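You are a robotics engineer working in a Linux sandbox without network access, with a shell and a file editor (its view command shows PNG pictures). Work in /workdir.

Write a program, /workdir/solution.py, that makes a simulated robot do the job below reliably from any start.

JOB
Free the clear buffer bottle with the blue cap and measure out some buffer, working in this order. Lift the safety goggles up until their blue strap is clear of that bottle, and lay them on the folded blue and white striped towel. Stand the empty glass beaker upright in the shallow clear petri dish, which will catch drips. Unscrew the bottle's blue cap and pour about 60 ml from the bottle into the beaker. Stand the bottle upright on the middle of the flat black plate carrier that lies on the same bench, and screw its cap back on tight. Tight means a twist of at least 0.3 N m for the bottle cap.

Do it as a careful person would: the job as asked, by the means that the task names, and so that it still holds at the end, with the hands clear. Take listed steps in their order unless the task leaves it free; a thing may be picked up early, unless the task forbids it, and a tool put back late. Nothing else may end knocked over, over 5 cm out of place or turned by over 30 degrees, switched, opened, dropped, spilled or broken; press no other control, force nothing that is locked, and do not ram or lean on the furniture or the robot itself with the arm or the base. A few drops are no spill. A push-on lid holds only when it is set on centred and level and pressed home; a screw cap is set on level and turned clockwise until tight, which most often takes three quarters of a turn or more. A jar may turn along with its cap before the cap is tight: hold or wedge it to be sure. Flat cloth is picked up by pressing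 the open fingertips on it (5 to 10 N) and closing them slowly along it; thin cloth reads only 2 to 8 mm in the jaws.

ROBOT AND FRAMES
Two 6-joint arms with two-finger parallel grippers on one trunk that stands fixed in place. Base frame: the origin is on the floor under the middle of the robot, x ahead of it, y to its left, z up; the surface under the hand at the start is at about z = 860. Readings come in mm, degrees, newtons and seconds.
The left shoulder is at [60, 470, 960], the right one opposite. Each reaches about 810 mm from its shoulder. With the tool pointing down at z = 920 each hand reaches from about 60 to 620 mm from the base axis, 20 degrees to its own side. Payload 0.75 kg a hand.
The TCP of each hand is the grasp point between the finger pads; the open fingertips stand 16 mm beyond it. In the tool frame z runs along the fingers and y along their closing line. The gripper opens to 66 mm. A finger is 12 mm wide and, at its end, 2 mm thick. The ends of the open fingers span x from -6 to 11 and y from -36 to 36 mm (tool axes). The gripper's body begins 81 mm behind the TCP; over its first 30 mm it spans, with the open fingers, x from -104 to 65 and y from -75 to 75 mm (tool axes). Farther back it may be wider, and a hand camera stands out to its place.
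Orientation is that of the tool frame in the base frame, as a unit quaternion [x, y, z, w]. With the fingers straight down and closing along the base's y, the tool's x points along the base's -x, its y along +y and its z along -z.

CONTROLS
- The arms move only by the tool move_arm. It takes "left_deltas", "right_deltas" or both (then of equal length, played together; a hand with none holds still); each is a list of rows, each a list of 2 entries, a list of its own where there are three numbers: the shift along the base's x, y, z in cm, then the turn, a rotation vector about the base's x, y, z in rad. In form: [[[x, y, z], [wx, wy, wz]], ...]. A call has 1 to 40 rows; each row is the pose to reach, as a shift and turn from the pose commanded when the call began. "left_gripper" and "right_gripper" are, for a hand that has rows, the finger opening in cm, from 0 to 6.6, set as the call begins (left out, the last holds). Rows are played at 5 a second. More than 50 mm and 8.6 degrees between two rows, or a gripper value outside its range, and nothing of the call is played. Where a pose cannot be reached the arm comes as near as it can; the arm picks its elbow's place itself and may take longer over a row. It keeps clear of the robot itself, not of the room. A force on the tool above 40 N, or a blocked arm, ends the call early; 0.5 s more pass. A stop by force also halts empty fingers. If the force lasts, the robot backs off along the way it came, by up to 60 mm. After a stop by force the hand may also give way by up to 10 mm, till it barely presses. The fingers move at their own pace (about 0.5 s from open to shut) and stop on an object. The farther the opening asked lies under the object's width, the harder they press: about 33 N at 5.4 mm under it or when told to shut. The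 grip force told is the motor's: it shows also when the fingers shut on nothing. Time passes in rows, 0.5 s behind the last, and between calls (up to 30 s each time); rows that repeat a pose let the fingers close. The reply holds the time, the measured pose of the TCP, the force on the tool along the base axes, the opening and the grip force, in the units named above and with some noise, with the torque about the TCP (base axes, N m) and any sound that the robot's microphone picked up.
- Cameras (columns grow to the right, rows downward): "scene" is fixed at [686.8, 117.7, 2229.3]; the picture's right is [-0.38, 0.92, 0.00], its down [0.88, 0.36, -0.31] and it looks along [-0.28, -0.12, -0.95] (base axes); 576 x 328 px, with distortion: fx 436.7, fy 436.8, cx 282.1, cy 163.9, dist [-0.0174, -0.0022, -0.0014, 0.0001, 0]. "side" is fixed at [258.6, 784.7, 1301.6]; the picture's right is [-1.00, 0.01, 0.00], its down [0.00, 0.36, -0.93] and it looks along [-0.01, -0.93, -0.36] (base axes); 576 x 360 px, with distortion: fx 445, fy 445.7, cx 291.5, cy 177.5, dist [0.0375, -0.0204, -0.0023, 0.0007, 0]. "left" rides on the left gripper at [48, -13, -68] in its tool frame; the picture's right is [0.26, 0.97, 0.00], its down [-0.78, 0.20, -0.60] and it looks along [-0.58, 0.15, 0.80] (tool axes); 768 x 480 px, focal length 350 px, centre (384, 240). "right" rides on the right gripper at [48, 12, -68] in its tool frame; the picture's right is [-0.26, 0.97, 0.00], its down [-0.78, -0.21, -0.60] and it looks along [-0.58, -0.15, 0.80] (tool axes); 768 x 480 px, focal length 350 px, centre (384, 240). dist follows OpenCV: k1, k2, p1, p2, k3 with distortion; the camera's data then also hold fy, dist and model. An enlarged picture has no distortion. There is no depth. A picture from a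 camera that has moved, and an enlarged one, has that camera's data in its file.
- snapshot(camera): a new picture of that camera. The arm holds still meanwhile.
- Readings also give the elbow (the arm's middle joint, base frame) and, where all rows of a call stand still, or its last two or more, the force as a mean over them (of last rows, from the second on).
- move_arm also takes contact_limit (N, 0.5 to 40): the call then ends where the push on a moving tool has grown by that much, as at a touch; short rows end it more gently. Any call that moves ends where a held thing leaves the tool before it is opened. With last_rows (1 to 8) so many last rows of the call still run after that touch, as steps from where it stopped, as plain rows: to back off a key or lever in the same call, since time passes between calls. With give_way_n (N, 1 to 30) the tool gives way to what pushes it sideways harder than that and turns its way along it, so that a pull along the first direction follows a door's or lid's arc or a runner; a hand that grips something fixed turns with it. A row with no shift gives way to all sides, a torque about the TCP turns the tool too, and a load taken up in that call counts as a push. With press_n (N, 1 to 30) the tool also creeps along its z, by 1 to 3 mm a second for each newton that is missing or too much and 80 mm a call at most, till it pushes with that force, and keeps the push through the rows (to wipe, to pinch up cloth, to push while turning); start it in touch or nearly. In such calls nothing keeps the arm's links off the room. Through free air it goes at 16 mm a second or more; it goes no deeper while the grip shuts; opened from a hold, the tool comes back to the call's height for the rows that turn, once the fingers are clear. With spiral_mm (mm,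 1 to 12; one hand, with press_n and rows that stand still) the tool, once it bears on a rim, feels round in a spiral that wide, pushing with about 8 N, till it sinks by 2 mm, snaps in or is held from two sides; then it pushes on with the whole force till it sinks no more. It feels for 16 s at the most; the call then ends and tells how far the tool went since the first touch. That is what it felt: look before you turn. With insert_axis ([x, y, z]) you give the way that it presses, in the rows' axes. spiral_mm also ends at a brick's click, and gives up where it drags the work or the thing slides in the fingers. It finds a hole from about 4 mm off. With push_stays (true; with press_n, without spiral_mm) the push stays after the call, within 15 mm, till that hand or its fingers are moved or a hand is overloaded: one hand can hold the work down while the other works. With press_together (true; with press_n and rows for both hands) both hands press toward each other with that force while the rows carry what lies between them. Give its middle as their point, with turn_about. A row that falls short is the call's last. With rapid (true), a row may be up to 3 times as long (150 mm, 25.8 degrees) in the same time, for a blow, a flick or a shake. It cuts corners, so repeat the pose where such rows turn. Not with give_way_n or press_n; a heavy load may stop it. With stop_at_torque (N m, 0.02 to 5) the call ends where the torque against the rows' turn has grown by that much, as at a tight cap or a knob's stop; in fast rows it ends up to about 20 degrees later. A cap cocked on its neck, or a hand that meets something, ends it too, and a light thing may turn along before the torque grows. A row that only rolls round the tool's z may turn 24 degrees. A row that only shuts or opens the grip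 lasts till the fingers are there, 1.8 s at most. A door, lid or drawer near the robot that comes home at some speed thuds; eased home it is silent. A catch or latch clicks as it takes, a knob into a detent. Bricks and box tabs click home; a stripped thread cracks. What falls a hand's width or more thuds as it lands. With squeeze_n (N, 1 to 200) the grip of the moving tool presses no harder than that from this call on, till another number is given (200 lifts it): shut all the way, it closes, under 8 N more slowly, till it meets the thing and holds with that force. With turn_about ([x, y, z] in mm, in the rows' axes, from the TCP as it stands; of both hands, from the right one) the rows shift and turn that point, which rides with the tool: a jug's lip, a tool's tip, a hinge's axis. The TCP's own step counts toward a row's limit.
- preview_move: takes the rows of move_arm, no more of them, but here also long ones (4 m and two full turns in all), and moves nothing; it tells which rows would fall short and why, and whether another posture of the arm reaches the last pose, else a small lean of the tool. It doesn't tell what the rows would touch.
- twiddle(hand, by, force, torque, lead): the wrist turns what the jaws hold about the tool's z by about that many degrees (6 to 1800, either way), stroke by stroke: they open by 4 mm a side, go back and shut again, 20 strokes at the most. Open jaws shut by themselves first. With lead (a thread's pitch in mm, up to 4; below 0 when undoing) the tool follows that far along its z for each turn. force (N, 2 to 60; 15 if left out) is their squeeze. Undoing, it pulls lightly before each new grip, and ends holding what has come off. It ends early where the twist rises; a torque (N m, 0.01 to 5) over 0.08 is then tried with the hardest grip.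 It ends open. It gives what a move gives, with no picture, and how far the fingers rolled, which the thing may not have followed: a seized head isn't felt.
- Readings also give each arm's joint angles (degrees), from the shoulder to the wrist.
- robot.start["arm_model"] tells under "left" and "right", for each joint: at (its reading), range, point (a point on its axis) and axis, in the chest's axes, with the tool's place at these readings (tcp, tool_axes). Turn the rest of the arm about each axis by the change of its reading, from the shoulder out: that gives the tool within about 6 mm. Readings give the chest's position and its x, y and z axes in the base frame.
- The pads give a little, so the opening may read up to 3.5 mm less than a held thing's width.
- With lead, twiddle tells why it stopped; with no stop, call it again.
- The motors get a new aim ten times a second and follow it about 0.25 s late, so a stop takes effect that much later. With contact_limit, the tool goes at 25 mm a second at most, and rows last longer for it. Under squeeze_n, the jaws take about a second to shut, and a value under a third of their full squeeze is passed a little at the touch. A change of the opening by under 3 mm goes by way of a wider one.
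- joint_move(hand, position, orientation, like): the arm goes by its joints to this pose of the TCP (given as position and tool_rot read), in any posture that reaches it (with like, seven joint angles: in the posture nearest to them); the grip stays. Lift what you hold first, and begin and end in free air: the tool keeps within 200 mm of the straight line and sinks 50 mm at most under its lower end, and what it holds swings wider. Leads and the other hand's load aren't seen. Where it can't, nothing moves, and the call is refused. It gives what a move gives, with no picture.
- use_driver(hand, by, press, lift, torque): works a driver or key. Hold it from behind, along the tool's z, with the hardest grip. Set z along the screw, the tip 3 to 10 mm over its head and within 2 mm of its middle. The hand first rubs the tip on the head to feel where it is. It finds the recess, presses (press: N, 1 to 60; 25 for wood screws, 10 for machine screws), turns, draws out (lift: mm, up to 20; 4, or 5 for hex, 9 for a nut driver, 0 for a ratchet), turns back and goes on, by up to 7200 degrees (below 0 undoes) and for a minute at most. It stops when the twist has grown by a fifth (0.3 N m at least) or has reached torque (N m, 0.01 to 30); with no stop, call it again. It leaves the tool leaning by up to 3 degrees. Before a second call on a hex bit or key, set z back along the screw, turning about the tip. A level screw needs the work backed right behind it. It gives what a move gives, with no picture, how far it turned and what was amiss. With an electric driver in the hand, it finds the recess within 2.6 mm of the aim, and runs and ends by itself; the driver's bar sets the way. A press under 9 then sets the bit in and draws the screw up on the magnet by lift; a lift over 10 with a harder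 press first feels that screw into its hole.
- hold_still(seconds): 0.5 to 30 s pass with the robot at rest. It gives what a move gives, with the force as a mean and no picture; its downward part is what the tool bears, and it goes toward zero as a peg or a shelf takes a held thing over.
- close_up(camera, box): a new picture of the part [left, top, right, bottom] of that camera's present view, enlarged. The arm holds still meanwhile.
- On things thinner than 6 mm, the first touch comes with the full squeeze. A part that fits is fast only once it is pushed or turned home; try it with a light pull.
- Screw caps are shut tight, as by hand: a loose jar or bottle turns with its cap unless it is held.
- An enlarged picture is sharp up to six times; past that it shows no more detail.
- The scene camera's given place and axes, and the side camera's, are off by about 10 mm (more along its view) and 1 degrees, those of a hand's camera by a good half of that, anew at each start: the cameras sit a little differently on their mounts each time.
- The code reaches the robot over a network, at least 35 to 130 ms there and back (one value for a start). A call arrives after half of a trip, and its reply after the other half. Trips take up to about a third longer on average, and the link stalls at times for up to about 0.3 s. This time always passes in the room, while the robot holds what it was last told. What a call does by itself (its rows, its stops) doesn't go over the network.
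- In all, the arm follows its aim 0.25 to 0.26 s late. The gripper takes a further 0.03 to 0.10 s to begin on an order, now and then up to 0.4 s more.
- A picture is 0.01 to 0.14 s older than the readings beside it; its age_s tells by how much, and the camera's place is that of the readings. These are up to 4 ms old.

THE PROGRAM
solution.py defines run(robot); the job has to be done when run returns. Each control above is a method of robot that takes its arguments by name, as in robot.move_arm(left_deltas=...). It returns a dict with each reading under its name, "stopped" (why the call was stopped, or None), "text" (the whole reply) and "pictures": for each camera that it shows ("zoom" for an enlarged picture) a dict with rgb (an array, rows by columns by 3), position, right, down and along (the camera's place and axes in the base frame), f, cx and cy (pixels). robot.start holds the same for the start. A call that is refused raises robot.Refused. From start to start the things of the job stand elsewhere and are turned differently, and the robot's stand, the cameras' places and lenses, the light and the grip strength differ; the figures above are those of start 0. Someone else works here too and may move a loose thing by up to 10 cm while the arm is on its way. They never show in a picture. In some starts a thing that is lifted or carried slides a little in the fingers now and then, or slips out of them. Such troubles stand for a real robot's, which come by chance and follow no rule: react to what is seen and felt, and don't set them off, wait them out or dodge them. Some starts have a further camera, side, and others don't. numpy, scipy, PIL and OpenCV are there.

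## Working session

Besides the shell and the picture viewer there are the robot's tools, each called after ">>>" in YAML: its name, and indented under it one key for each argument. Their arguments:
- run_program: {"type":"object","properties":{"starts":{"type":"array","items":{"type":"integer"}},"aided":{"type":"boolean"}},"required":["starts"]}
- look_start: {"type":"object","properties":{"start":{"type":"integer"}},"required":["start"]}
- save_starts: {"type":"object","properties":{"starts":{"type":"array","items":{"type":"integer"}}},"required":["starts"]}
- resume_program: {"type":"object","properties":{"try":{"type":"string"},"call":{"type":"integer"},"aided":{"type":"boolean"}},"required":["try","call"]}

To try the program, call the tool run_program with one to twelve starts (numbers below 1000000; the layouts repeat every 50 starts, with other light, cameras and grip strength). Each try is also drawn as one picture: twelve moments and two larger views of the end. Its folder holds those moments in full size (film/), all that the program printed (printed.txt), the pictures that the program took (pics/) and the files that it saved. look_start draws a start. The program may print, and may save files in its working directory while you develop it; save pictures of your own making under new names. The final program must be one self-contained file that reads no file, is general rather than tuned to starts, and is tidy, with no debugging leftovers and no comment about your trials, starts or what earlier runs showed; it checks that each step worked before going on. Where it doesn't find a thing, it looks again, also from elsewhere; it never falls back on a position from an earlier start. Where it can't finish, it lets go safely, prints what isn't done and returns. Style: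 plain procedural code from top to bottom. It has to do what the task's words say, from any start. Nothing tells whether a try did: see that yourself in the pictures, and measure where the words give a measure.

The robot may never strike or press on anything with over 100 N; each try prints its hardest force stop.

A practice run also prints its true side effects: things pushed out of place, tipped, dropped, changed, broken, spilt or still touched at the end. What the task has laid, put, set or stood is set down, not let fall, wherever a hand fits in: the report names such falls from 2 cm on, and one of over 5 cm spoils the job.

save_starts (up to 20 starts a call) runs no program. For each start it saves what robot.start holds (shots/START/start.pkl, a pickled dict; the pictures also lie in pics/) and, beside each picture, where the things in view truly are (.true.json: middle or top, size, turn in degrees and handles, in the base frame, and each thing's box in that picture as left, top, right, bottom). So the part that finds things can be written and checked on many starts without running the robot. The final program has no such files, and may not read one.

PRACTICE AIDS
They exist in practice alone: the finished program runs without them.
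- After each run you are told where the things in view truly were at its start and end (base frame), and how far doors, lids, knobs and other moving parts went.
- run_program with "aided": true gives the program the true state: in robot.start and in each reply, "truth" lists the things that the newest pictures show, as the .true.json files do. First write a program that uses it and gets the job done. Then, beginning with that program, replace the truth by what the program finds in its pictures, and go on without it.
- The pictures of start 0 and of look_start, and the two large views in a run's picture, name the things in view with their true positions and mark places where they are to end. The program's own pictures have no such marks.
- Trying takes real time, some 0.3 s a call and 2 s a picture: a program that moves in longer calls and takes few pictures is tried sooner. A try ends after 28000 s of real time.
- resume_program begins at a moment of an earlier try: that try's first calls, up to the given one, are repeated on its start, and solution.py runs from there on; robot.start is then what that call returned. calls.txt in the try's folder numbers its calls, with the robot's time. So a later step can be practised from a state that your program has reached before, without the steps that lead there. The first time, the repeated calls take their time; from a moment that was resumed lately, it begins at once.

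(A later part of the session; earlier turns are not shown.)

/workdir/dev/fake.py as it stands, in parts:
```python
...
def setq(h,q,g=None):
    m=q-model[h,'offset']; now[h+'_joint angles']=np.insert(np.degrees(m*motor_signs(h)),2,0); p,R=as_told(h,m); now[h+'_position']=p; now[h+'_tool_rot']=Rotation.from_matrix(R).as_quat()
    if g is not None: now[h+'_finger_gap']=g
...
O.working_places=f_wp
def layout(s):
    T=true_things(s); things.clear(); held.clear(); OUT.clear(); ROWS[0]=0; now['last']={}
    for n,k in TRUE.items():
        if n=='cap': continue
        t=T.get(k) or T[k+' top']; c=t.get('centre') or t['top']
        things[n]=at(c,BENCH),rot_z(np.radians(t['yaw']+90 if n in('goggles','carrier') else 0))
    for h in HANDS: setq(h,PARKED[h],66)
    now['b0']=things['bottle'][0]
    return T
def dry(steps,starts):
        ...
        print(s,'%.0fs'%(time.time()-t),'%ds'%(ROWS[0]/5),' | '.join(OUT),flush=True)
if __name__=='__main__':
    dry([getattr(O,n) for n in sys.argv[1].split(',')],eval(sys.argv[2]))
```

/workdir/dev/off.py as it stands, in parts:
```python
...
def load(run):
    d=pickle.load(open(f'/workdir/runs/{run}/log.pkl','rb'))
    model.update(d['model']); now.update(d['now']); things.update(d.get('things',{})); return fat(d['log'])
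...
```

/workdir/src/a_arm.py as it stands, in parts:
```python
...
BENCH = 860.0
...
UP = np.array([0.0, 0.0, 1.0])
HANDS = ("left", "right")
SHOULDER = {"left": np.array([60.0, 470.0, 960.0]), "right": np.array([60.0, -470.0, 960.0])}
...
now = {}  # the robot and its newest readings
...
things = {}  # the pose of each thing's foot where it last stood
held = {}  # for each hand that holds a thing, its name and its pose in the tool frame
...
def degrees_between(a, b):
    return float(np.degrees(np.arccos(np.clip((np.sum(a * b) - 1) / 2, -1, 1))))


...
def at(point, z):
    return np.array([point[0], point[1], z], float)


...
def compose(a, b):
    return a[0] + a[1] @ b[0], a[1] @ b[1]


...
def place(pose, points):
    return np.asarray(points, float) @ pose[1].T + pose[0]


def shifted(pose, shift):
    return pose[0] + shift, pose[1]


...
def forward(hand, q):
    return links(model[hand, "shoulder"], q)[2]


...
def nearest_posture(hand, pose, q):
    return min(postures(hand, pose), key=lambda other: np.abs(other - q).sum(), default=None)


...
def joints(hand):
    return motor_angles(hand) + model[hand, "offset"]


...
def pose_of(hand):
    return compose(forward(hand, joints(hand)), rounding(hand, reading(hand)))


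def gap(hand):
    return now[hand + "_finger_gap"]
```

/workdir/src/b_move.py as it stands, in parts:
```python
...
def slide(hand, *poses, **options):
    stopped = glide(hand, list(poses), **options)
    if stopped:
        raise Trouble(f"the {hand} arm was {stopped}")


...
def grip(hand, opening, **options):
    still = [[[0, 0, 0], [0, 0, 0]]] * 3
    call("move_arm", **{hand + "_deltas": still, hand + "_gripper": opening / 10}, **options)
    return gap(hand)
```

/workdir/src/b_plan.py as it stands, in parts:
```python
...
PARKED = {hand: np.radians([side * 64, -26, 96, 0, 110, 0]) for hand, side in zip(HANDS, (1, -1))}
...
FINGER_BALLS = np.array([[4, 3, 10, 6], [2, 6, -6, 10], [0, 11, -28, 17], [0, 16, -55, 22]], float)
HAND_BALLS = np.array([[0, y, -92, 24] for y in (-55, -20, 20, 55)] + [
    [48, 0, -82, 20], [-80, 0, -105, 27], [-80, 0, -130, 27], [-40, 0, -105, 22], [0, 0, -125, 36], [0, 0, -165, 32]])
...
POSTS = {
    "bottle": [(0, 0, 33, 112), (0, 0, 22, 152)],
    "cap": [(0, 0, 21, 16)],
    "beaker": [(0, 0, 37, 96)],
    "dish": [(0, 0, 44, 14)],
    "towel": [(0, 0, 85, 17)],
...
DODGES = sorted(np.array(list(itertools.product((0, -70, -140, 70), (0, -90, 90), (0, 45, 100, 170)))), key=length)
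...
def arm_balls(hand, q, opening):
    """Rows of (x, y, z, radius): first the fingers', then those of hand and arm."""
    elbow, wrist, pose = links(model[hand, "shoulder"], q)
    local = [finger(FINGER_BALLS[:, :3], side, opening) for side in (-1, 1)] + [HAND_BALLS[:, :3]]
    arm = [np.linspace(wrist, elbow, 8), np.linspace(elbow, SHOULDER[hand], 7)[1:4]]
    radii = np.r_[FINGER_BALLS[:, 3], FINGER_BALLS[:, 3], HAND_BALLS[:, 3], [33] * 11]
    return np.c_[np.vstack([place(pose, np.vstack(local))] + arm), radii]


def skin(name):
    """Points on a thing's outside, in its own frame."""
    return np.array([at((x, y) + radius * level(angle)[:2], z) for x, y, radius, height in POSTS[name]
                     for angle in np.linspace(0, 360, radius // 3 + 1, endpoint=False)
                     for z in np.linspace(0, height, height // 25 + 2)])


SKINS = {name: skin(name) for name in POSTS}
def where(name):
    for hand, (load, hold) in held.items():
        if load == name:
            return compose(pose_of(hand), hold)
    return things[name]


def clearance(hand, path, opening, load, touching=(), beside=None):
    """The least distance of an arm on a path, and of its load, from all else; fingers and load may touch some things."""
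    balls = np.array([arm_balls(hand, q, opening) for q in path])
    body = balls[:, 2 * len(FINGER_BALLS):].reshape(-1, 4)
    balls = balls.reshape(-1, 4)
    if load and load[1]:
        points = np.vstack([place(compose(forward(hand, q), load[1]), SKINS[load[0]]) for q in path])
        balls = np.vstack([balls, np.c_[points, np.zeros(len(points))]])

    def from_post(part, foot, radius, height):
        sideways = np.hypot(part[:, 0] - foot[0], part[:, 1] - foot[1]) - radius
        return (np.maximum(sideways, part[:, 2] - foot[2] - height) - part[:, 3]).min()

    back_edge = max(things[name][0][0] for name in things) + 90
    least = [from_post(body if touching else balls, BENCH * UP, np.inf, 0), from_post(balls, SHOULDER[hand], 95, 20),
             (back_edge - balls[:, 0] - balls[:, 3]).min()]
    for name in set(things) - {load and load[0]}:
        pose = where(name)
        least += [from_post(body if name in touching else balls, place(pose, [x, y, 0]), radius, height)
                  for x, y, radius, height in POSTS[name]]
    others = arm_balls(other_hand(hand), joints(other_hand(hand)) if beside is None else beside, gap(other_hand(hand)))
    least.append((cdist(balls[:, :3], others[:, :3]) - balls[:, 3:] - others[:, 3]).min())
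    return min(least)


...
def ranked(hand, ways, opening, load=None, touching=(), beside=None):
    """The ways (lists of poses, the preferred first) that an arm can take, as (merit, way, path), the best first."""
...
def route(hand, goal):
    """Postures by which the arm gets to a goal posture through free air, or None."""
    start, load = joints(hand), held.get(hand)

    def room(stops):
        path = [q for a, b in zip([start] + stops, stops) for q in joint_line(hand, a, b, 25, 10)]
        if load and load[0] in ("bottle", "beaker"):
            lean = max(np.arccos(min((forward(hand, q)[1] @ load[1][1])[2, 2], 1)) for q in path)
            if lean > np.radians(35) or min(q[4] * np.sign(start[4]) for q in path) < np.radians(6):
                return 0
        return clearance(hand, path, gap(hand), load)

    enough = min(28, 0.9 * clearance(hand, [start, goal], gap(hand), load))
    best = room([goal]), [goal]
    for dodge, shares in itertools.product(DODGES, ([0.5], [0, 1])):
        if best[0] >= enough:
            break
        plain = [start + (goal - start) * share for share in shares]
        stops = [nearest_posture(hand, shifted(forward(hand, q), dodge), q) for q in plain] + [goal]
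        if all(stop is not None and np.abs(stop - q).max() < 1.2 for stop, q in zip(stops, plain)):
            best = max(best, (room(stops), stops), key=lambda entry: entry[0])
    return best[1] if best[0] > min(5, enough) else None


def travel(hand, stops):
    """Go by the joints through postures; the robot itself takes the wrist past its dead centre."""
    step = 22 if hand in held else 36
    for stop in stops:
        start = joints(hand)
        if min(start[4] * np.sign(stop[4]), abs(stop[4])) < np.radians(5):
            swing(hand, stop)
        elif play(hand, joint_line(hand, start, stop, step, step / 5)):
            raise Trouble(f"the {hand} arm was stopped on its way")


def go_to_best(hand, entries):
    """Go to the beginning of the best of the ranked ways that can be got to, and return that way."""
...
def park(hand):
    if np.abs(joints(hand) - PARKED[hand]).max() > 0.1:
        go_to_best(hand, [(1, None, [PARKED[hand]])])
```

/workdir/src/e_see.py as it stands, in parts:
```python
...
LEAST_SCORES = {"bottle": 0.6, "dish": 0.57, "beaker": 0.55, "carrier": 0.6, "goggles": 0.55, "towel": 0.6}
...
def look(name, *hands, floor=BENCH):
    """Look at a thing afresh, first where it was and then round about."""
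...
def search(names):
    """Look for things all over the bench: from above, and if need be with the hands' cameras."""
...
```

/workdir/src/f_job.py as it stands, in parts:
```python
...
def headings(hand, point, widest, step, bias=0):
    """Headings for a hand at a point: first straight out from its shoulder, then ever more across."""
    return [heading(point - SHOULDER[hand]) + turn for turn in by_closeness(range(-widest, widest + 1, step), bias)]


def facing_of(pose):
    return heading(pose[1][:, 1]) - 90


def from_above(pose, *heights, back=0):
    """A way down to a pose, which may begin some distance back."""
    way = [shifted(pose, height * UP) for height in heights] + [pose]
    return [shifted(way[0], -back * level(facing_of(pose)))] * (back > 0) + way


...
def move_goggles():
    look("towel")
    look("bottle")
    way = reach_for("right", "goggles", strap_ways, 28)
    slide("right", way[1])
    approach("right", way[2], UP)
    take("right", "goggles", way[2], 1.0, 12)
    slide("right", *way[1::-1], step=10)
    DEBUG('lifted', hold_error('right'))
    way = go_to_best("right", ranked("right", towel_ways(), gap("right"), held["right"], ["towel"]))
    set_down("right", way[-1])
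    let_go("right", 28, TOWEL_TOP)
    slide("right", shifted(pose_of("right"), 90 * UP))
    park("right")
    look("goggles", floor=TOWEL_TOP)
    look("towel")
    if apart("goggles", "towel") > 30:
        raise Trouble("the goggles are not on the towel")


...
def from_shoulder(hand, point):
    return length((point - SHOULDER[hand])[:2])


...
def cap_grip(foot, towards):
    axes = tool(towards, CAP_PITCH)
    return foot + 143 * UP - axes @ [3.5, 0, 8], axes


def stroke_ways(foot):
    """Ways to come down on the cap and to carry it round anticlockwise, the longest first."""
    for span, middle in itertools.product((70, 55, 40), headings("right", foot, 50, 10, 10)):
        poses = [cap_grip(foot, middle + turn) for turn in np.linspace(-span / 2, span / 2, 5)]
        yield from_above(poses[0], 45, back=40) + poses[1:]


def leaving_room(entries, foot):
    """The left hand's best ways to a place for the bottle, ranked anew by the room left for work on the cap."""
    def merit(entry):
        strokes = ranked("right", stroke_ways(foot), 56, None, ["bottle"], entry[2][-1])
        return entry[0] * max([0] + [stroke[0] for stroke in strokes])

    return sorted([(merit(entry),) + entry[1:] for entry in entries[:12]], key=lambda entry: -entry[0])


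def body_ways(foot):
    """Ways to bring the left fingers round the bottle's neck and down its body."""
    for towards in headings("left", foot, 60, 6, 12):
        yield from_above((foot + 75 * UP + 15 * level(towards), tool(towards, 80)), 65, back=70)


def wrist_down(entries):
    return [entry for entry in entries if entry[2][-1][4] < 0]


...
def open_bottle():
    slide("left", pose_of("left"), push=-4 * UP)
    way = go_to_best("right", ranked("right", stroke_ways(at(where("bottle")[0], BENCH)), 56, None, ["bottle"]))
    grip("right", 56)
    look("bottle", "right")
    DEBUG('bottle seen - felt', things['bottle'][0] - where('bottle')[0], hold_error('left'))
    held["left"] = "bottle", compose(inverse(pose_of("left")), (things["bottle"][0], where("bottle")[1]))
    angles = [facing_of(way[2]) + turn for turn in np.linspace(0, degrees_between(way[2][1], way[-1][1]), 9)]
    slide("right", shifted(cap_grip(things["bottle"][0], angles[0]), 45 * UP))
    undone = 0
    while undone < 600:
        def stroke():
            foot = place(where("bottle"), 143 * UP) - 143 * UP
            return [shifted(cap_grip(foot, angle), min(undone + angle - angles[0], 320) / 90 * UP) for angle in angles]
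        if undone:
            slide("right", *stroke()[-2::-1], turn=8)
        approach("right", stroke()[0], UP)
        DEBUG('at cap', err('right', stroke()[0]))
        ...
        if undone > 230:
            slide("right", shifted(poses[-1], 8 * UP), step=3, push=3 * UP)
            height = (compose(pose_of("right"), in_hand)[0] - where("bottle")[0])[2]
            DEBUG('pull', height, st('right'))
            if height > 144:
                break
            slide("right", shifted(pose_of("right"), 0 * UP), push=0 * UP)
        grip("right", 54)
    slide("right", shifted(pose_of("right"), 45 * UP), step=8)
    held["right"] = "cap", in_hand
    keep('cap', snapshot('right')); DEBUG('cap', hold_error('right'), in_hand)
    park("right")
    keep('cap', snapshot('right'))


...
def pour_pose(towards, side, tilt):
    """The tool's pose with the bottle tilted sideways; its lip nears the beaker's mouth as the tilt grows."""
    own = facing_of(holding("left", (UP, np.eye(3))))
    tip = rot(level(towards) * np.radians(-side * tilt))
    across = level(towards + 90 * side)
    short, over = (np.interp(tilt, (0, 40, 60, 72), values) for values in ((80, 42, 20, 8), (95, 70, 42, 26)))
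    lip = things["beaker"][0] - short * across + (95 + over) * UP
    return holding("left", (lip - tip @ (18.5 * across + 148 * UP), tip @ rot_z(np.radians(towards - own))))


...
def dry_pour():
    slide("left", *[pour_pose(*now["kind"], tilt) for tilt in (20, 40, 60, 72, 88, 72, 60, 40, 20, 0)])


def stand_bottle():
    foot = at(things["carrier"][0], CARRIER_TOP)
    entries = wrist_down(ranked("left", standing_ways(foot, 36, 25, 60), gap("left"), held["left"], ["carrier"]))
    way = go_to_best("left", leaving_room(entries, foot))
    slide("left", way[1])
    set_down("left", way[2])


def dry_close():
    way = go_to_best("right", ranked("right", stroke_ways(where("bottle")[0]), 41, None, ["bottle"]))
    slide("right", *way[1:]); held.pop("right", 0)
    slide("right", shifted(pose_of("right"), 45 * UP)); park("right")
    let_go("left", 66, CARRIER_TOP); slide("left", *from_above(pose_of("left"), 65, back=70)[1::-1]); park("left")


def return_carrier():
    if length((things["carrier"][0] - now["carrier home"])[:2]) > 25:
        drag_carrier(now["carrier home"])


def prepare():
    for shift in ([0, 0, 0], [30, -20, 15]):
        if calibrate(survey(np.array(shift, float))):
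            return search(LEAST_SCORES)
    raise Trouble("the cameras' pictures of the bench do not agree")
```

```bash
cd /workdir; python3 - <<'E'
s=open('src/f_job.py').read()
s=s.replace('''        yield from_above(poses[0], 45, back=40) + poses[1:]
''','''        yield from_above(poses[0], 30) + poses[1:-1] + from_above(poses[-1], 30)[::-1]
''')
s=s.replace('strokes = ranked("right", stroke_ways(foot), 56, None, ["bottle"], entry[2][-1])','strokes = ranked("right", stroke_ways(foot), 56, ("bottle", None), ["bottle"], entry[2][-1])')
s=s.replace('''    way = go_to_best("right", ranked("right", stroke_ways(at(where("bottle")[0], BENCH)), 56, None, ["bottle"]))
    grip("right", 56)
    look("bottle", "right")
''','''    things["bottle"] = at(where("bottle")[0], BENCH), np.eye(3)
    look("bottle")
''').replace('''    angles = [facing_of(way[2]) + turn for turn in np.linspace(0, degrees_between(way[2][1], way[-1][1]), 9)]
    slide("right", shifted(cap_grip(things["bottle"][0], angles[0]), 45 * UP))
''','''    way = go_to_best("right", ranked("right", stroke_ways(things["bottle"][0]), 56, None, ["bottle"]))
    grip("right", 56)
    angles = [facing_of(way[0]) + turn for turn in np.linspace(0, degrees_between(way[0][1], way[-1][1]), 9)]
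''').replace('''    slide("right", shifted(pose_of("right"), 45 * UP), step=8)
    held["right"]''','''    slide("right", way[-1], step=8)
    held["right"]''').replace('''    slide("right", shifted(pose_of("right"), 45 * UP)); park("right")''','''    park("right")''')
open('src/f_job.py','w').write(s)
E
cat > dev/p3.py <<'E'
from dev.fake import *
dry([move_goggles,move_beaker,hold_bottle,fetch_carrier,open_bottle,start_pour],[0])
h='left'; q=joints(h)
for t in(0,10,20,30,40,50,60,66,72,80,88,95):
    P=pour_pose(*now['kind'],t); q=nearest_posture(h,P,q); pts=place(compose(P,held[h][1]),SKINS['bottle']); b=things['beaker'][0]
    print(t,round(clearance(h,[q],58,held[h]),1),round(clearance(h,[q],58,None),1),'low',pts[:,2].min().round(),'beaker',np.maximum(np.hypot(*(pts-b)[:,:2].T)-37,pts[:,2]-b[2]-96).min().round(1),np.degrees(q).round())
dry_pour(); stand_bottle()
try: dry_close()
except Trouble: traceback.print_exc(); print(np.degrees(joints('left')),clearance('left',[joints('left')],66,None),np.degrees(joints('right')),clearance('right',[joints('right')],66,None),held.keys())
E
timeout 200 python3 -m dev.p3 2>&1 | cut -c1-200 | grep -v "^  "
```

```text
0 6s 165s spot [0 0] goal [-56  -3] | hold:l m0.39 e1.0 r16/3 | swing | drag:r m1.00 e1.0 r45/3 | open:r m0.43 e0.8 r10/1 | star:l m0.04 e1.0 r8/1
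Traceback (most recent call last):
dev.off.Trouble: no way (1 entries)
0 8.6 -8.1 low 906.0 beaker 28.7 [-60.   6. 136. -30. -45.  18.]
10 8.4 -10.6 low 900.0 beaker 29.6 [-59.   6. 137. -26. -45.   6.]
20 10.8 -13.9 low 898.0 beaker 30.5 [-58.   6. 137. -23. -46.  -7.]
30 12.9 -17.2 low 900.0 beaker 31.3 [-57.   6. 137. -19. -46. -19.]
40 14.7 -19.7 low 906.0 beaker 31.6 [-56.   6. 138. -15. -47. -31.]
50 14.8 -19.8 low 909.0 beaker 20.9 [-54.   7. 138. -11. -49. -44.]
60 10.6 -23.1 low 915.0 beaker 10.6 [-52.   8. 139.  -6. -52. -57.]
66 5.2 -26.3 low 920.0 beaker 5.2 [-51.   8. 139.  -4. -54. -64.]
72 0.9 -24.3 low 926.0 beaker 0.9 [-50.   9. 140.  -2. -56. -71.]
80 4.6 -20.7 low 945.0 beaker 4.6 [-49.   8. 140.  -1. -56. -80.]
88 9.4 -23.7 low 965.0 beaker 9.4 [-49.   6. 140.  -0. -56. -88.]
95 13.8 -25.7 low 974.0 beaker 13.8 [-48.   6. 140.   0. -56. -95.]
[-39.37  39.78  68.36  83.54 -39.21 -73.5 ] 19.29153415548428 [-64. -26.  96.   0. 110.   0.] 94.97024134854746 dict_keys([])
```

```bash
cd /workdir; python3 - <<'E'
s=open('src/f_job.py').read()
s=s.replace('np.interp(tilt, (0, 40, 60, 72), values) for values in ((80, 42, 20, 8), (95, 70, 42, 26))','np.interp(tilt, (0, 40, 60, 72, 90), values) for values in ((80, 44, 26, 14, 12), (95, 72, 48, 36, 26))')
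open('src/f_job.py','w').write(s)
s=open('src/b_plan.py').read()
s=s.replace('([0.5], [0, 1])','([0.5], [0], [1], [0, 1])')
open('src/b_plan.py','w').write(s)
E
cat > dev/dryall.sh <<'E'
cd /workdir; ALL=${ALL:-move_goggles,move_beaker,hold_bottle,fetch_carrier,open_bottle,start_pour,dry_pour,stand_bottle,dry_close,return_carrier}
(timeout 570 python3 -m dev.fake $ALL "list(${1:-range(40)})[::2]" > /tmp/a.txt 2>&1 &  timeout 570 python3 -m dev.fake $ALL "list(${1:-range(40)})[1::2]" > /tmp/b.txt 2>&1; wait); cat /tmp/a.txt /tmp/b.txt | sort -n | sed 's/ e1.0//g; s/ | /|/g; s/|swing//g; s/:[lr] m0*/ /g; s/spot \[0 0\]//; s/ r[2-9][0-9]\/[0-9]//g; s/ e0/ e/g' | cut -c1-250
E
bash dev/dryall.sh
```

```text
0 18s 233s  goal [-56  -3]|hold .39 r16/2|drag 1.00|open .43 e.8 r10/1|star .37 r8/1|stan .23 e.8 r18/1|dry_ .68 r13/1|drag .88
1 6s 158s  goal [0 0]|hold .50 r16/2|open .62 e.9 r13/1|star .37 e.9 r8/1|stan .00 e.7 r14/1|TROUBLE no way (0 entries)
2 11s 176s  goal [0 0]|hold .64 r16/2|open .81 r13/1|star .37 r8/1|stan .12 r16/1|dry_ .39 r11/1
3 13s 238s  goal [-18  26]|hold .27 r16/1|drag 1.00|open .36 r7/1|star .35 e.7 r8/1|stan .21 e.8 r15/1|dry_ .64 r13/1|drag .13 e.2
4 6s 180s  goal [ -4 213]|hold .33 r16/2|drag .27 e.7|open .44 r9/1|star .37 r8/1|stan .00 e.5 r11/1|TROUBLE no way (0 entries)
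5 17s 206s  goal [-84  94]|hold .59 r16/2|drag 1.00|open .71 r13/1|star .37 e.6 r8/1|stan .23 e.8 r17/1|dry_ .68 r13/1|TROUBLE no way (0 entries)
6 10s 170s  goal [0 0]|hold .47 r16/2|open .49 e.8 r13/2|star .36 r8/1|stan .08 e.7 r19/1|dry_ .17 r13/1
7 18s 198s  goal [-46 101]|hold .64 r16/2|drag 1.00|open .81 r13/2|star .33 r8/1|stan .26 e.8 r17/1|dry_ .71 r13/1|TROUBLE no way (1 entries)
8 21s 234s  goal [-42  40]|hold .64 r16/2|drag 1.00|open .81 r13/1|star .35 r8/3|stan .22 e.8 r7/2|dry_ .67 r13/1|drag .64
9 15s 241s  goal [  3 167]|hold .54 r16/1|drag 1.00|open .62 r13/1|star .33 r8/1|stan .05 e.5 r13/1|dry_ .32 r13/1|drag 1.00
10 19s 192s  goal [-106  103]|hold .78 r16/2|drag .95|open .90 r13/1|star .37 r8/1|stan .26 e.8 r18/1|dry_ .71 r13/1|TROUBLE no way (1 entries)
11 10s 175s  goal [0 0]|hold .59 r16/2|open .71 r13/1|star .37 r8/1|stan .10 r17/1|dry_ .21 e.3 r13/2
12 26s 227s spot [-15   0] goal [-29  -5]|hold .78 r16/1|hold .89|drag 1.00|open .90 r13/1|star .36 r8/1|stan .08 e.3 r10/1|dry_ .39 r12/1|drag .65
13 16s 240s  goal [-84  93]|hold .47 r16/2|drag .98|open .63 r12/2|star .37 r8/1|stan .23 e.8 r17/1|dry_ .68 r13/1|drag .33 e.5
14 17s 229s  goal [-17 111]|hold .72 r16/1|drag 1.00|open .90 r13/1|star .33 e.5 r8/1|stan .23 e.8 r17/1|dry_ .68 r13/1|drag 1.00
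15 17s 201s  goal [-92  55]|hold .59 r16/1|drag 1.00|open .78 r13/1|star .33 r8/1|stan .24 e.8 r17/1|dry_ .69 r13/1|TROUBLE no way (1 entries)
16 17s 201s  goal [-40 114]|hold .64 r16/2|drag .98|open .81 r13/2|star .37 e.6 r8/1|stan .25 e.8 r16/1|dry_ .71 r13/1|TROUBLE no way (1 entries)
17 17s 224s  goal [-35  10]|hold .71 r16/2|drag 1.00|open .86 r13/1|star .33 r8/1|stan .22 e.8 r19/2|dry_ .67 r13/1|drag .79 e.9
18 19s 229s  goal [-26  22]|hold .64 r16/2|drag 1.00|open .81 r13/1|star .35 r8/3|stan .23 e.8 r10/2|dry_ .68 r13/1|drag .88
19 17s 202s  goal [-37  52]|hold .49 r16/2|drag 1.00|open .52 e.8 r13/1|star .37 r8/1|stan .24 e.8 r17/1|dry_ .69 r12/1|TROUBLE no way (1 entries)
20 14s 242s  goal [-73  40]|hold .25 r16/2|drag 1.00|open .37 e.6 r8/1|star .37 r8/1|stan .21 e.8 r18/1|dry_ .66 r13/1|drag .84
21 17s 203s  goal [-43 166]|hold .59 r16/2|drag 1.00|open .78 r13/1|star .36 r8/1|stan .22 e.8 r18/1|dry_ .67 r13/1|TROUBLE no way (0 entries)
22 25s 232s spot [-30  30] goal [-97 194]|hold .72 r16/2|hold .86|drag .81|open .90 r13/1|star .37 r8/1|stan .19 e.5 r13/1|dry_ .45 r13/1|drag .20
23 10s 176s  goal [0 0]|hold .64 r16/2|open .81 r13/1|star .37 r8/1|stan .10 e.8 r17/1|dry_ .24 e.3 r13/1
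24 16s 201s  goal [-6 24]|hold .64 r16/2|drag 1.00|open .81 r13/1|star .36 r8/2|stan .24 e.8 r9/2|dry_ .69 r13/1|TROUBLE no way (1 entries)
25 16s 200s  goal [-105   85]|hold .64 r16/2|drag 1.00|open .81 r13/2|star .36 r8/1|stan .26 e.8 r19/1|dry_ .71 r13/1|TROUBLE no way (1 entries)
26 21s 203s spot [-45  45] goal [-112   88]|hold .72 r16/1|hold .86|drag .91|open .90 r13/1|star .33 r8/1|stan .24 e.8 r17/1|dry_ .69 r13/1|TROUBLE no way (1 entries)
27 14s 204s  goal [-57  40]|hold .50 r16/2|drag 1.00|open .62 e.9 r13/2|star .37 e.6 r8/1|stan .24 e.8 r18/1|dry_ .69 r13/1|TROUBLE no way (1 entries)
28 21s 222s spot [ 0 45] goal [-142  155]|hold .52 r16/2|hold .33|drag 1.00|open .35 r7/1|star .37 r8/1|stan .32 e.8 r18/1|dry_ .88 r13/1|TROUBLE no way (0 entries)
29 13s 233s  goal [-37  68]|hold .50 r16/2|drag 1.00|open .62 e.9 r13/2|star .35 r8/1|stan .23 e.8 r15/1|dry_ .68 r13/1|drag 1.00
30 13s 233s  goal [-71   3]|hold .59 r16/1|drag .99|open .78 r13/1|star .37 r8/1|stan .21 e.8 r16/1|dry_ .64 r13/1|drag .90
31 16s 193s  goal [-52  70]|hold .71 r16/2|drag 1.00|open .86 r13/1|star .37 r8/1|stan .20 e.9 r15/1|dry_ .67 r13/1|TROUBLE no way (1 entries)
32 11s 177s  goal [0 0]|hold .62 r16/2|open .81 r13/1|star .34 r8/1|stan .22 e.8 r17/1|dry_ .62 r13/1
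33 16s 234s  goal [-51   8]|hold .49 r16/2|drag 1.00|open .52 e.8 r13/1|star .37 r8/1|stan .23 e.8 r18/1|dry_ .68 r12/1|drag .75
34 8s 178s  goal [0 0]|hold .63 r16/2|open .81 r13/1|star .35 r8/3|stan .03 r10/1|dry_ .11 e.1 r13/2
35 9s 111s spot [15 45] goal [-187  117]|hold .27 e.7 r16/1|hold .00|drag .71 e.9|TROUBLE no way (0 entries)
36 5s 191s  goal [-14 109]|hold .27 r12/2|drag .95|open .36 r7/1|star .35 r8/1|stan .00 e.5 r12/1|TROUBLE no way (0 entries)
37 19s 195s  goal [-64 189]|hold .78 r16/2|drag .98|open .90 r13/1|star .37 r8/1|stan .20 e.9 r15/1|dry_ .67 r12/1|TROUBLE no way (1 entries)
38 7s 173s  goal [0 0]|hold .04 r16/1|open .92 r13/1|star .33 r8/2|stan .16 e.8 r12/1|dry_ .35 r13/1
39 18s 222s  goal [-16  28]|hold .72 r16/2|drag 1.00|open .90 r13/1|star .33 e.9 r8/1|stan .23 e.8 r17/1|dry_ .68 r13/1|drag .92
```

```bash
cd /workdir; cat >> dev/fake.py <<'E'
E
python3 - <<'E'
s=open('/workdir/dev/fake.py').read()
s=s.replace("def layout(s):",'''import inspect
_src=open('/workdir/src/b_plan.py').read(); _src=_src[_src.index('def clearance'):_src.index('def ease')].replace('def clearance','def why').replace('return min(least)','names=["floor","base","wall"]+[n for n in set(things)-{load and load[0]} for _ in POSTS[n]]+["arm"]; k=np.argsort(least)[:3]; return [(names[i],round(float(least[i]))) for i in k]')
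exec(_src,O.__dict__); why=O.why
def layout(s):''',1); open('/workdir/dev/fake.py','w').write(s)
E
cat > dev/p3.py <<'E'
from dev.fake import *
dry([move_goggles,move_beaker,hold_bottle,fetch_carrier,open_bottle,start_pour],[7])
h='left'; print(why(h,[joints(h)],58,held[h]))
dry_pour(); stand_bottle(); print(why(h,[joints(h)],58,held[h],['carrier']))
try: dry_close(); print('closed'); return_carrier()
except Trouble: traceback.print_exc(); [print(np.degrees(joints(h)),why(h,[joints(h)],66,None)) for h in HANDS]
E
timeout 200 python3 -m dev.p3 2>&1 | cut -c1-200 | grep -v "^    "
```

```text
7 8s 157s spot [0 0] goal [-46 101] | hold:l m0.64 e1.0 r16/2 | swing | drag:r m1.00 e1.0 r29/1 | open:r m0.81 e1.0 r13/2 | star:l m0.33 e1.0 r8/1
Traceback (most recent call last):
  File "/workdir/dev/p3.py", line 5, in <module>
  File "/workdir/src/f_job.py", line 381, in dry_close
  File "/workdir/src/b_plan.py", line 148, in park
  File "/workdir/dev/fake.py", line 20, in f_go
dev.off.Trouble: no way (1 entries)
[('beaker', 9), ('dish', 32), ('floor', 46)]
[('base', 16), ('carrier', 16), ('carrier', 16)]
[-43.87  39.78  68.36  83.54 -39.21 -73.5 ] [('bottle', 19), ('wall', 28), ('bottle', 30)]
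[-64. -26.  96.   0. 110.   0.] [('base', 95), ('goggles', 169), ('goggles', 173)]
```

```bash
cd /workdir; python3 - <<'E'
s=open('src/f_job.py').read()
s=s.replace('((80, 44, 26, 14, 12), (95, 72, 48, 36, 26))','((100, 56, 30, 14, 12), (95, 72, 48, 36, 26))')
open('src/f_job.py','w').write(s)
s=open('src/b_plan.py').read()
s=s.replace('''    least = [from_post(body if touching else balls, BENCH * UP, np.inf, 0), from_post(balls, SHOULDER[hand], 95, 20),
             (back_edge - balls[:, 0] - balls[:, 3]).min()]
''','''    least = [from_post(body if touching else balls, BENCH * UP, np.inf, 0), from_post(balls, SHOULDER[hand], 95, 0),
             (now["back edge"] - balls[:, 0] - balls[:, 3]).min()]
''').replace('''    back_edge = max(things[name][0][0] for name in things) + 90
''','')
i=s.index('    enough = min(28'); j=s.index('def travel')
s=s[:i]+'''    def dodged(q, dodge):
        found = nearest_posture(hand, shifted(forward(hand, q), dodge), q)
        return found if found is not None and np.abs(found - q).max() < 1.2 else q

    def detours():
        tucked_start, tucked_goal = (np.r_[q[0], PARKED[hand][1:]] for q in (start, goal))
        yield []
        for dodge in DODGES:
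            first, middle, last = (dodged(q, dodge) for q in (start, (start + goal) / 2, goal))
            yield from ([middle], [first], [last], [first, last], [first, tucked_start], [tucked_goal, last])

    enough, best = min(28, 0.9 * clearance(hand, [start, goal], gap(hand), load)), (-np.inf, None)
    for stops in detours():
        best = max(best, (room(stops + [goal]), stops + [goal]), key=lambda entry: entry[0])
        if best[0] >= enough:
            break
    return best[1] if best[0] >= min(5, enough) else None


'''+s[j:]
s=s.replace('''np.radians(6):
                return 0''','''np.radians(6):
                return -np.inf''')
s=s.replace("[(0, 0, 33, 112), (0, 0, 22, 152)]","[(0, 0, 32, 110), (0, 0, 22, 152)]")
s=s.replace('''    arm = [np.linspace(wrist, elbow, 8), np.linspace(elbow, SHOULDER[hand], 7)[1:4]]''','''    arm = [np.linspace(wrist, elbow, 8), np.linspace(elbow, SHOULDER[hand], 8)[1:4]]''')
open('src/b_plan.py','w').write(s)
s=open('src/f_job.py').read()
s=s.replace('''            return search(LEAST_SCORES)
''','''            search(LEAST_SCORES)
            now["back edge"] = max(foot[0] for foot, _ in things.values()) + 100
            return
''')
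open('src/f_job.py','w').write(s)
s=open('dev/fake.py').read()
s=s.replace("    now['b0']=","    now['back edge']=max(f[0] for f,_ in things.values())+100\n    now['b0']=").replace("if __name__=='__main__':","if __name__=='__main__':\n    import os; exec(os.environ.get('SET',''),O.__dict__)")
open('dev/fake.py','w').write(s)
E
cat > dev/p4.py <<'E'
from dev.fake import *
# best two-hand merit for a bottle standing at (x,y), no other things
for z in(884,860):
 for pitch in(45,55,65):
  O.CAP_PITCH=pitch; print('z',z,'pitch',pitch)
  for x in(380,420,460,500,540,580):
    o=[]
    for y in(-160,-120,-80,-40,0,40,100):
        foot=np.array([x,y,z*1.]); things.clear(); things['bottle']=foot,np.eye(3); now['back edge']=900
        for h in HANDS: setq(h,PARKED[h],60)
        if from_shoulder('left',foot)>755: o.append('   -     '); continue
        E=wrist_down(ranked('left',[w[1:] for w in body_ways(foot)],60,None,['bottle']))[:4]; best=(0,0,0)
        for m,w,p in E:
            r=ranked('right',stroke_ways(foot),56,('bottle',None),['bottle'],p[-1])
            if r and r[0][0]*m>best[0]*best[1]: best=(m,r[0][0],degrees_between(r[0][1][0][1],r[0][1][-1][1]))
        o.append('%2.0f %2.0f %2.0f '%(best[0]*10,best[1]*10,best[2]))
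    print(x,'|'.join(o),flush=True)
 break
E
timeout 560 python3 -m dev.p4
```

```text
z 884 pitch 45
380 10  5 55 |10  5 55 |10  6 55 | 9  7 55 | 9  6 55 | 9  5 55 | 9  2 40 
420  8  9 70 |10  4 40 |10  4 40 |10  5 40 |10  5 40 | 9  4 40 | 0  0  0 
460  7  8 70 | 8  8 70 |10  4 40 | 9  3 40 |10  1 40 |10  0 40 | 0  0  0 
500    -     | 8  6 40 |10  1 40 | 0  0  0 | 0  0  0 | 0  0  0 | 0  0  0 
540    -     |   -     | 8  5 40 | 0  0  0 | 0  0  0 | 0  0  0 | 0  0  0 
580    -     |   -     |   -     | 0  0  0 | 0  0  0 | 0  0  0 | 0  0  0 
z 884 pitch 55
380 10  5 55 |10  5 70 |10  6 55 | 9  7 55 |10  6 40 | 9  6 40 | 9  4 40 
420  8  9 70 |10  4 55 |10  4 55 |10  5 55 |10  5 55 | 9  5 55 | 9  3 40 
460  7  8 70 | 8  8 70 |10  4 40 | 9  4 40 |10  4 40 |10  3 40 | 0  0  0 
500    -     | 8  6 40 |10  3 40 |10  2 40 | 9  1 40 | 0  0  0 | 0  0  0 
540    -     |   -     | 8  5 55 | 0  0  0 | 0  0  0 | 0  0  0 | 0  0  0 
580    -     |   -     |   -     | 8  3 40 | 0  0  0 | 0  0  0 | 0  0  0 
z 884 pitch 65
380 10  5 70 |10  5 70 |10  6 55 | 9  7 55 | 9  8 55 | 9  6 40 |10  3 40 
420  8  8 70 |10  4 55 |10  4 70 |10  5 55 |10  6 40 | 9  5 40 |10  1 40 
460  7  8 55 | 8  8 55 |10  4 55 | 9  4 40 |10  4 40 |10  3 40 | 0  0  0 
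500    -     | 8  7 55 |10  3 40 |10  2 40 | 9  2 40 |10  1 40 | 0  0  0 
540    -     |   -     | 8  6 40 | 0  0  0 | 0  0  0 | 0  0  0 | 0  0  0 
580    -     |   -     |   -     | 8  1 40 | 0  0  0 | 0  0  0 | 0  0  0 
```

```bash
cd /workdir; python3 - <<'E'
s=open('src/f_job.py').read()
i=s.index('def leaving_room'); j=s.index('def body_ways')
s=s[:i]+'''def leaving_room(entries, foot):
    """The left hand's ways to a place for the bottle, ranked anew by the room that they leave for work on the cap."""
    strokes = [(merit, np.vstack([arm_balls("right", q, 56)[FINGERS:] for q in path]))
               for merit, _, path in ranked("right", stroke_ways(foot), 56, ("bottle", None), ["bottle"], PARKED["left"])]

    def room(path):
        own = arm_balls("left", path[-1], 60)
        return max([0] + [min(merit, ball_gap(own, balls) / 30) for merit, balls in strokes])

    return sorted([(merit * room(path), way, path) for merit, way, path in entries], key=lambda entry: -entry[0])


'''+s[j:]
s=s.replace('headings("left", foot, 60, 6, 12)','headings("left", foot, 60, 6)')
open('src/f_job.py','w').write(s)
s=open('src/b_plan.py').read()
s=s.replace('''HAND_BALLS = np''','''FINGERS = 2 * len(FINGER_BALLS)
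HAND_BALLS = np''').replace('balls[:, 2 * len(FINGER_BALLS):]','balls[:, FINGERS:]')
s=s.replace('''    least.append((cdist(balls[:, :3], others[:, :3]) - balls[:, 3:] - others[:, 3]).min())
    return min(least)''','''    return min(least + [ball_gap(balls, others)])''')
s=s.replace('''def skin(name)''','''def ball_gap(a, b):
    return (cdist(a[:, :3], b[:, :3]) - a[:, 3:] - b[:, 3]).min()


def skin(name)''')
open('src/b_plan.py','w').write(s)
s=open('dev/fake.py').read()
s=s.replace(""".replace('return min(least)','names""",""".replace('return min(least + [ball_gap(balls, others)])','least+=[ball_gap(balls,others)]; names""")
open('dev/fake.py','w').write(s)
s=open('dev/p4.py').read()
i=s.index("        E=wrist_down"); j=s.index("    print(x,")
s=s[:i]+'''        E=leaving_room(wrist_down(ranked('left',[w[1:] for w in body_ways(foot)],60,None,['bottle'])),foot)
        m,w,p=E[0]; r=ranked('right',stroke_ways(foot),56,('bottle',None),['bottle'],p[-1])
        o.append('%2.0f %3.0f %2.0f %2.0f'%(m*10,facing_of(w[-1]),r[0][0]*10,degrees_between(r[0][1][0][1],r[0][1][-1][1])) if r else '     0      ')
'''+s[j:].replace("'   -     '","'     -      '")
s=s.replace("'   -     '","'     -      '").replace("(45,55,65)","(45,58)")
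open('dev/p4.py','w').write(s)
E
timeout 560 python3 -m dev.p4
```

```text
z 884 pitch 45
380  9 -81  9 70| 9 -80  9 70| 9 -72  9 70| 9 -70  8 70|10 -62  7 55|10 -59  6 55| 8 -55  3 40
420  9 -78  9 70| 9 -77  9 70| 9 -75  8 70| 9 -67  7 55|10 -59  6 40| 9 -62  5 40|     0      
460  8 -76  8 70| 9 -74  8 70| 9 -72  7 55| 9 -70  7 40| 9 -68  6 40| 8 -71  5 40|     0      
500      -      | 8 -71  6 40| 9 -69  6 40| 9 -67  5 40| 8 -77  5 40|     0      |     0      
540      -      |     -      | 8 -73  5 40| 8 -83  5 40|     0      |     0      |     0      
580      -      |     -      |     -      |     0      |     0      |     0      |     0      
z 884 pitch 58
380  7 -81  8 70| 7 -80  8 70| 7 -72  8 70| 7 -70  8 70| 7 -56  6 40| 7 -53  6 40| 7 -49  4 40
420  7 -78  8 70| 7 -77  8 70| 7 -75  8 70| 7 -67  8 55| 6 -59  6 55| 6 -50  5 55| 8 -58  5 40
460  6 -76  8 70| 7 -74  8 70| 7 -72  8 55| 6 -70  7 40| 6 -62  6 40| 7 -53  4 40| 8 -55  3 40
500      -      | 6 -71  7 55| 6 -69  6 55| 6 -67  6 40| 6 -65  5 40| 8 -68  5 40|     0      
540      -      |     -      | 5 -67  6 40| 6 -65  5 40| 7 -74  5 40| 8 -60  3 40|     0      
580      -      |     -      |     -      | 7 -62  3 40| 7 -66  3 40|     0      |     0      
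```

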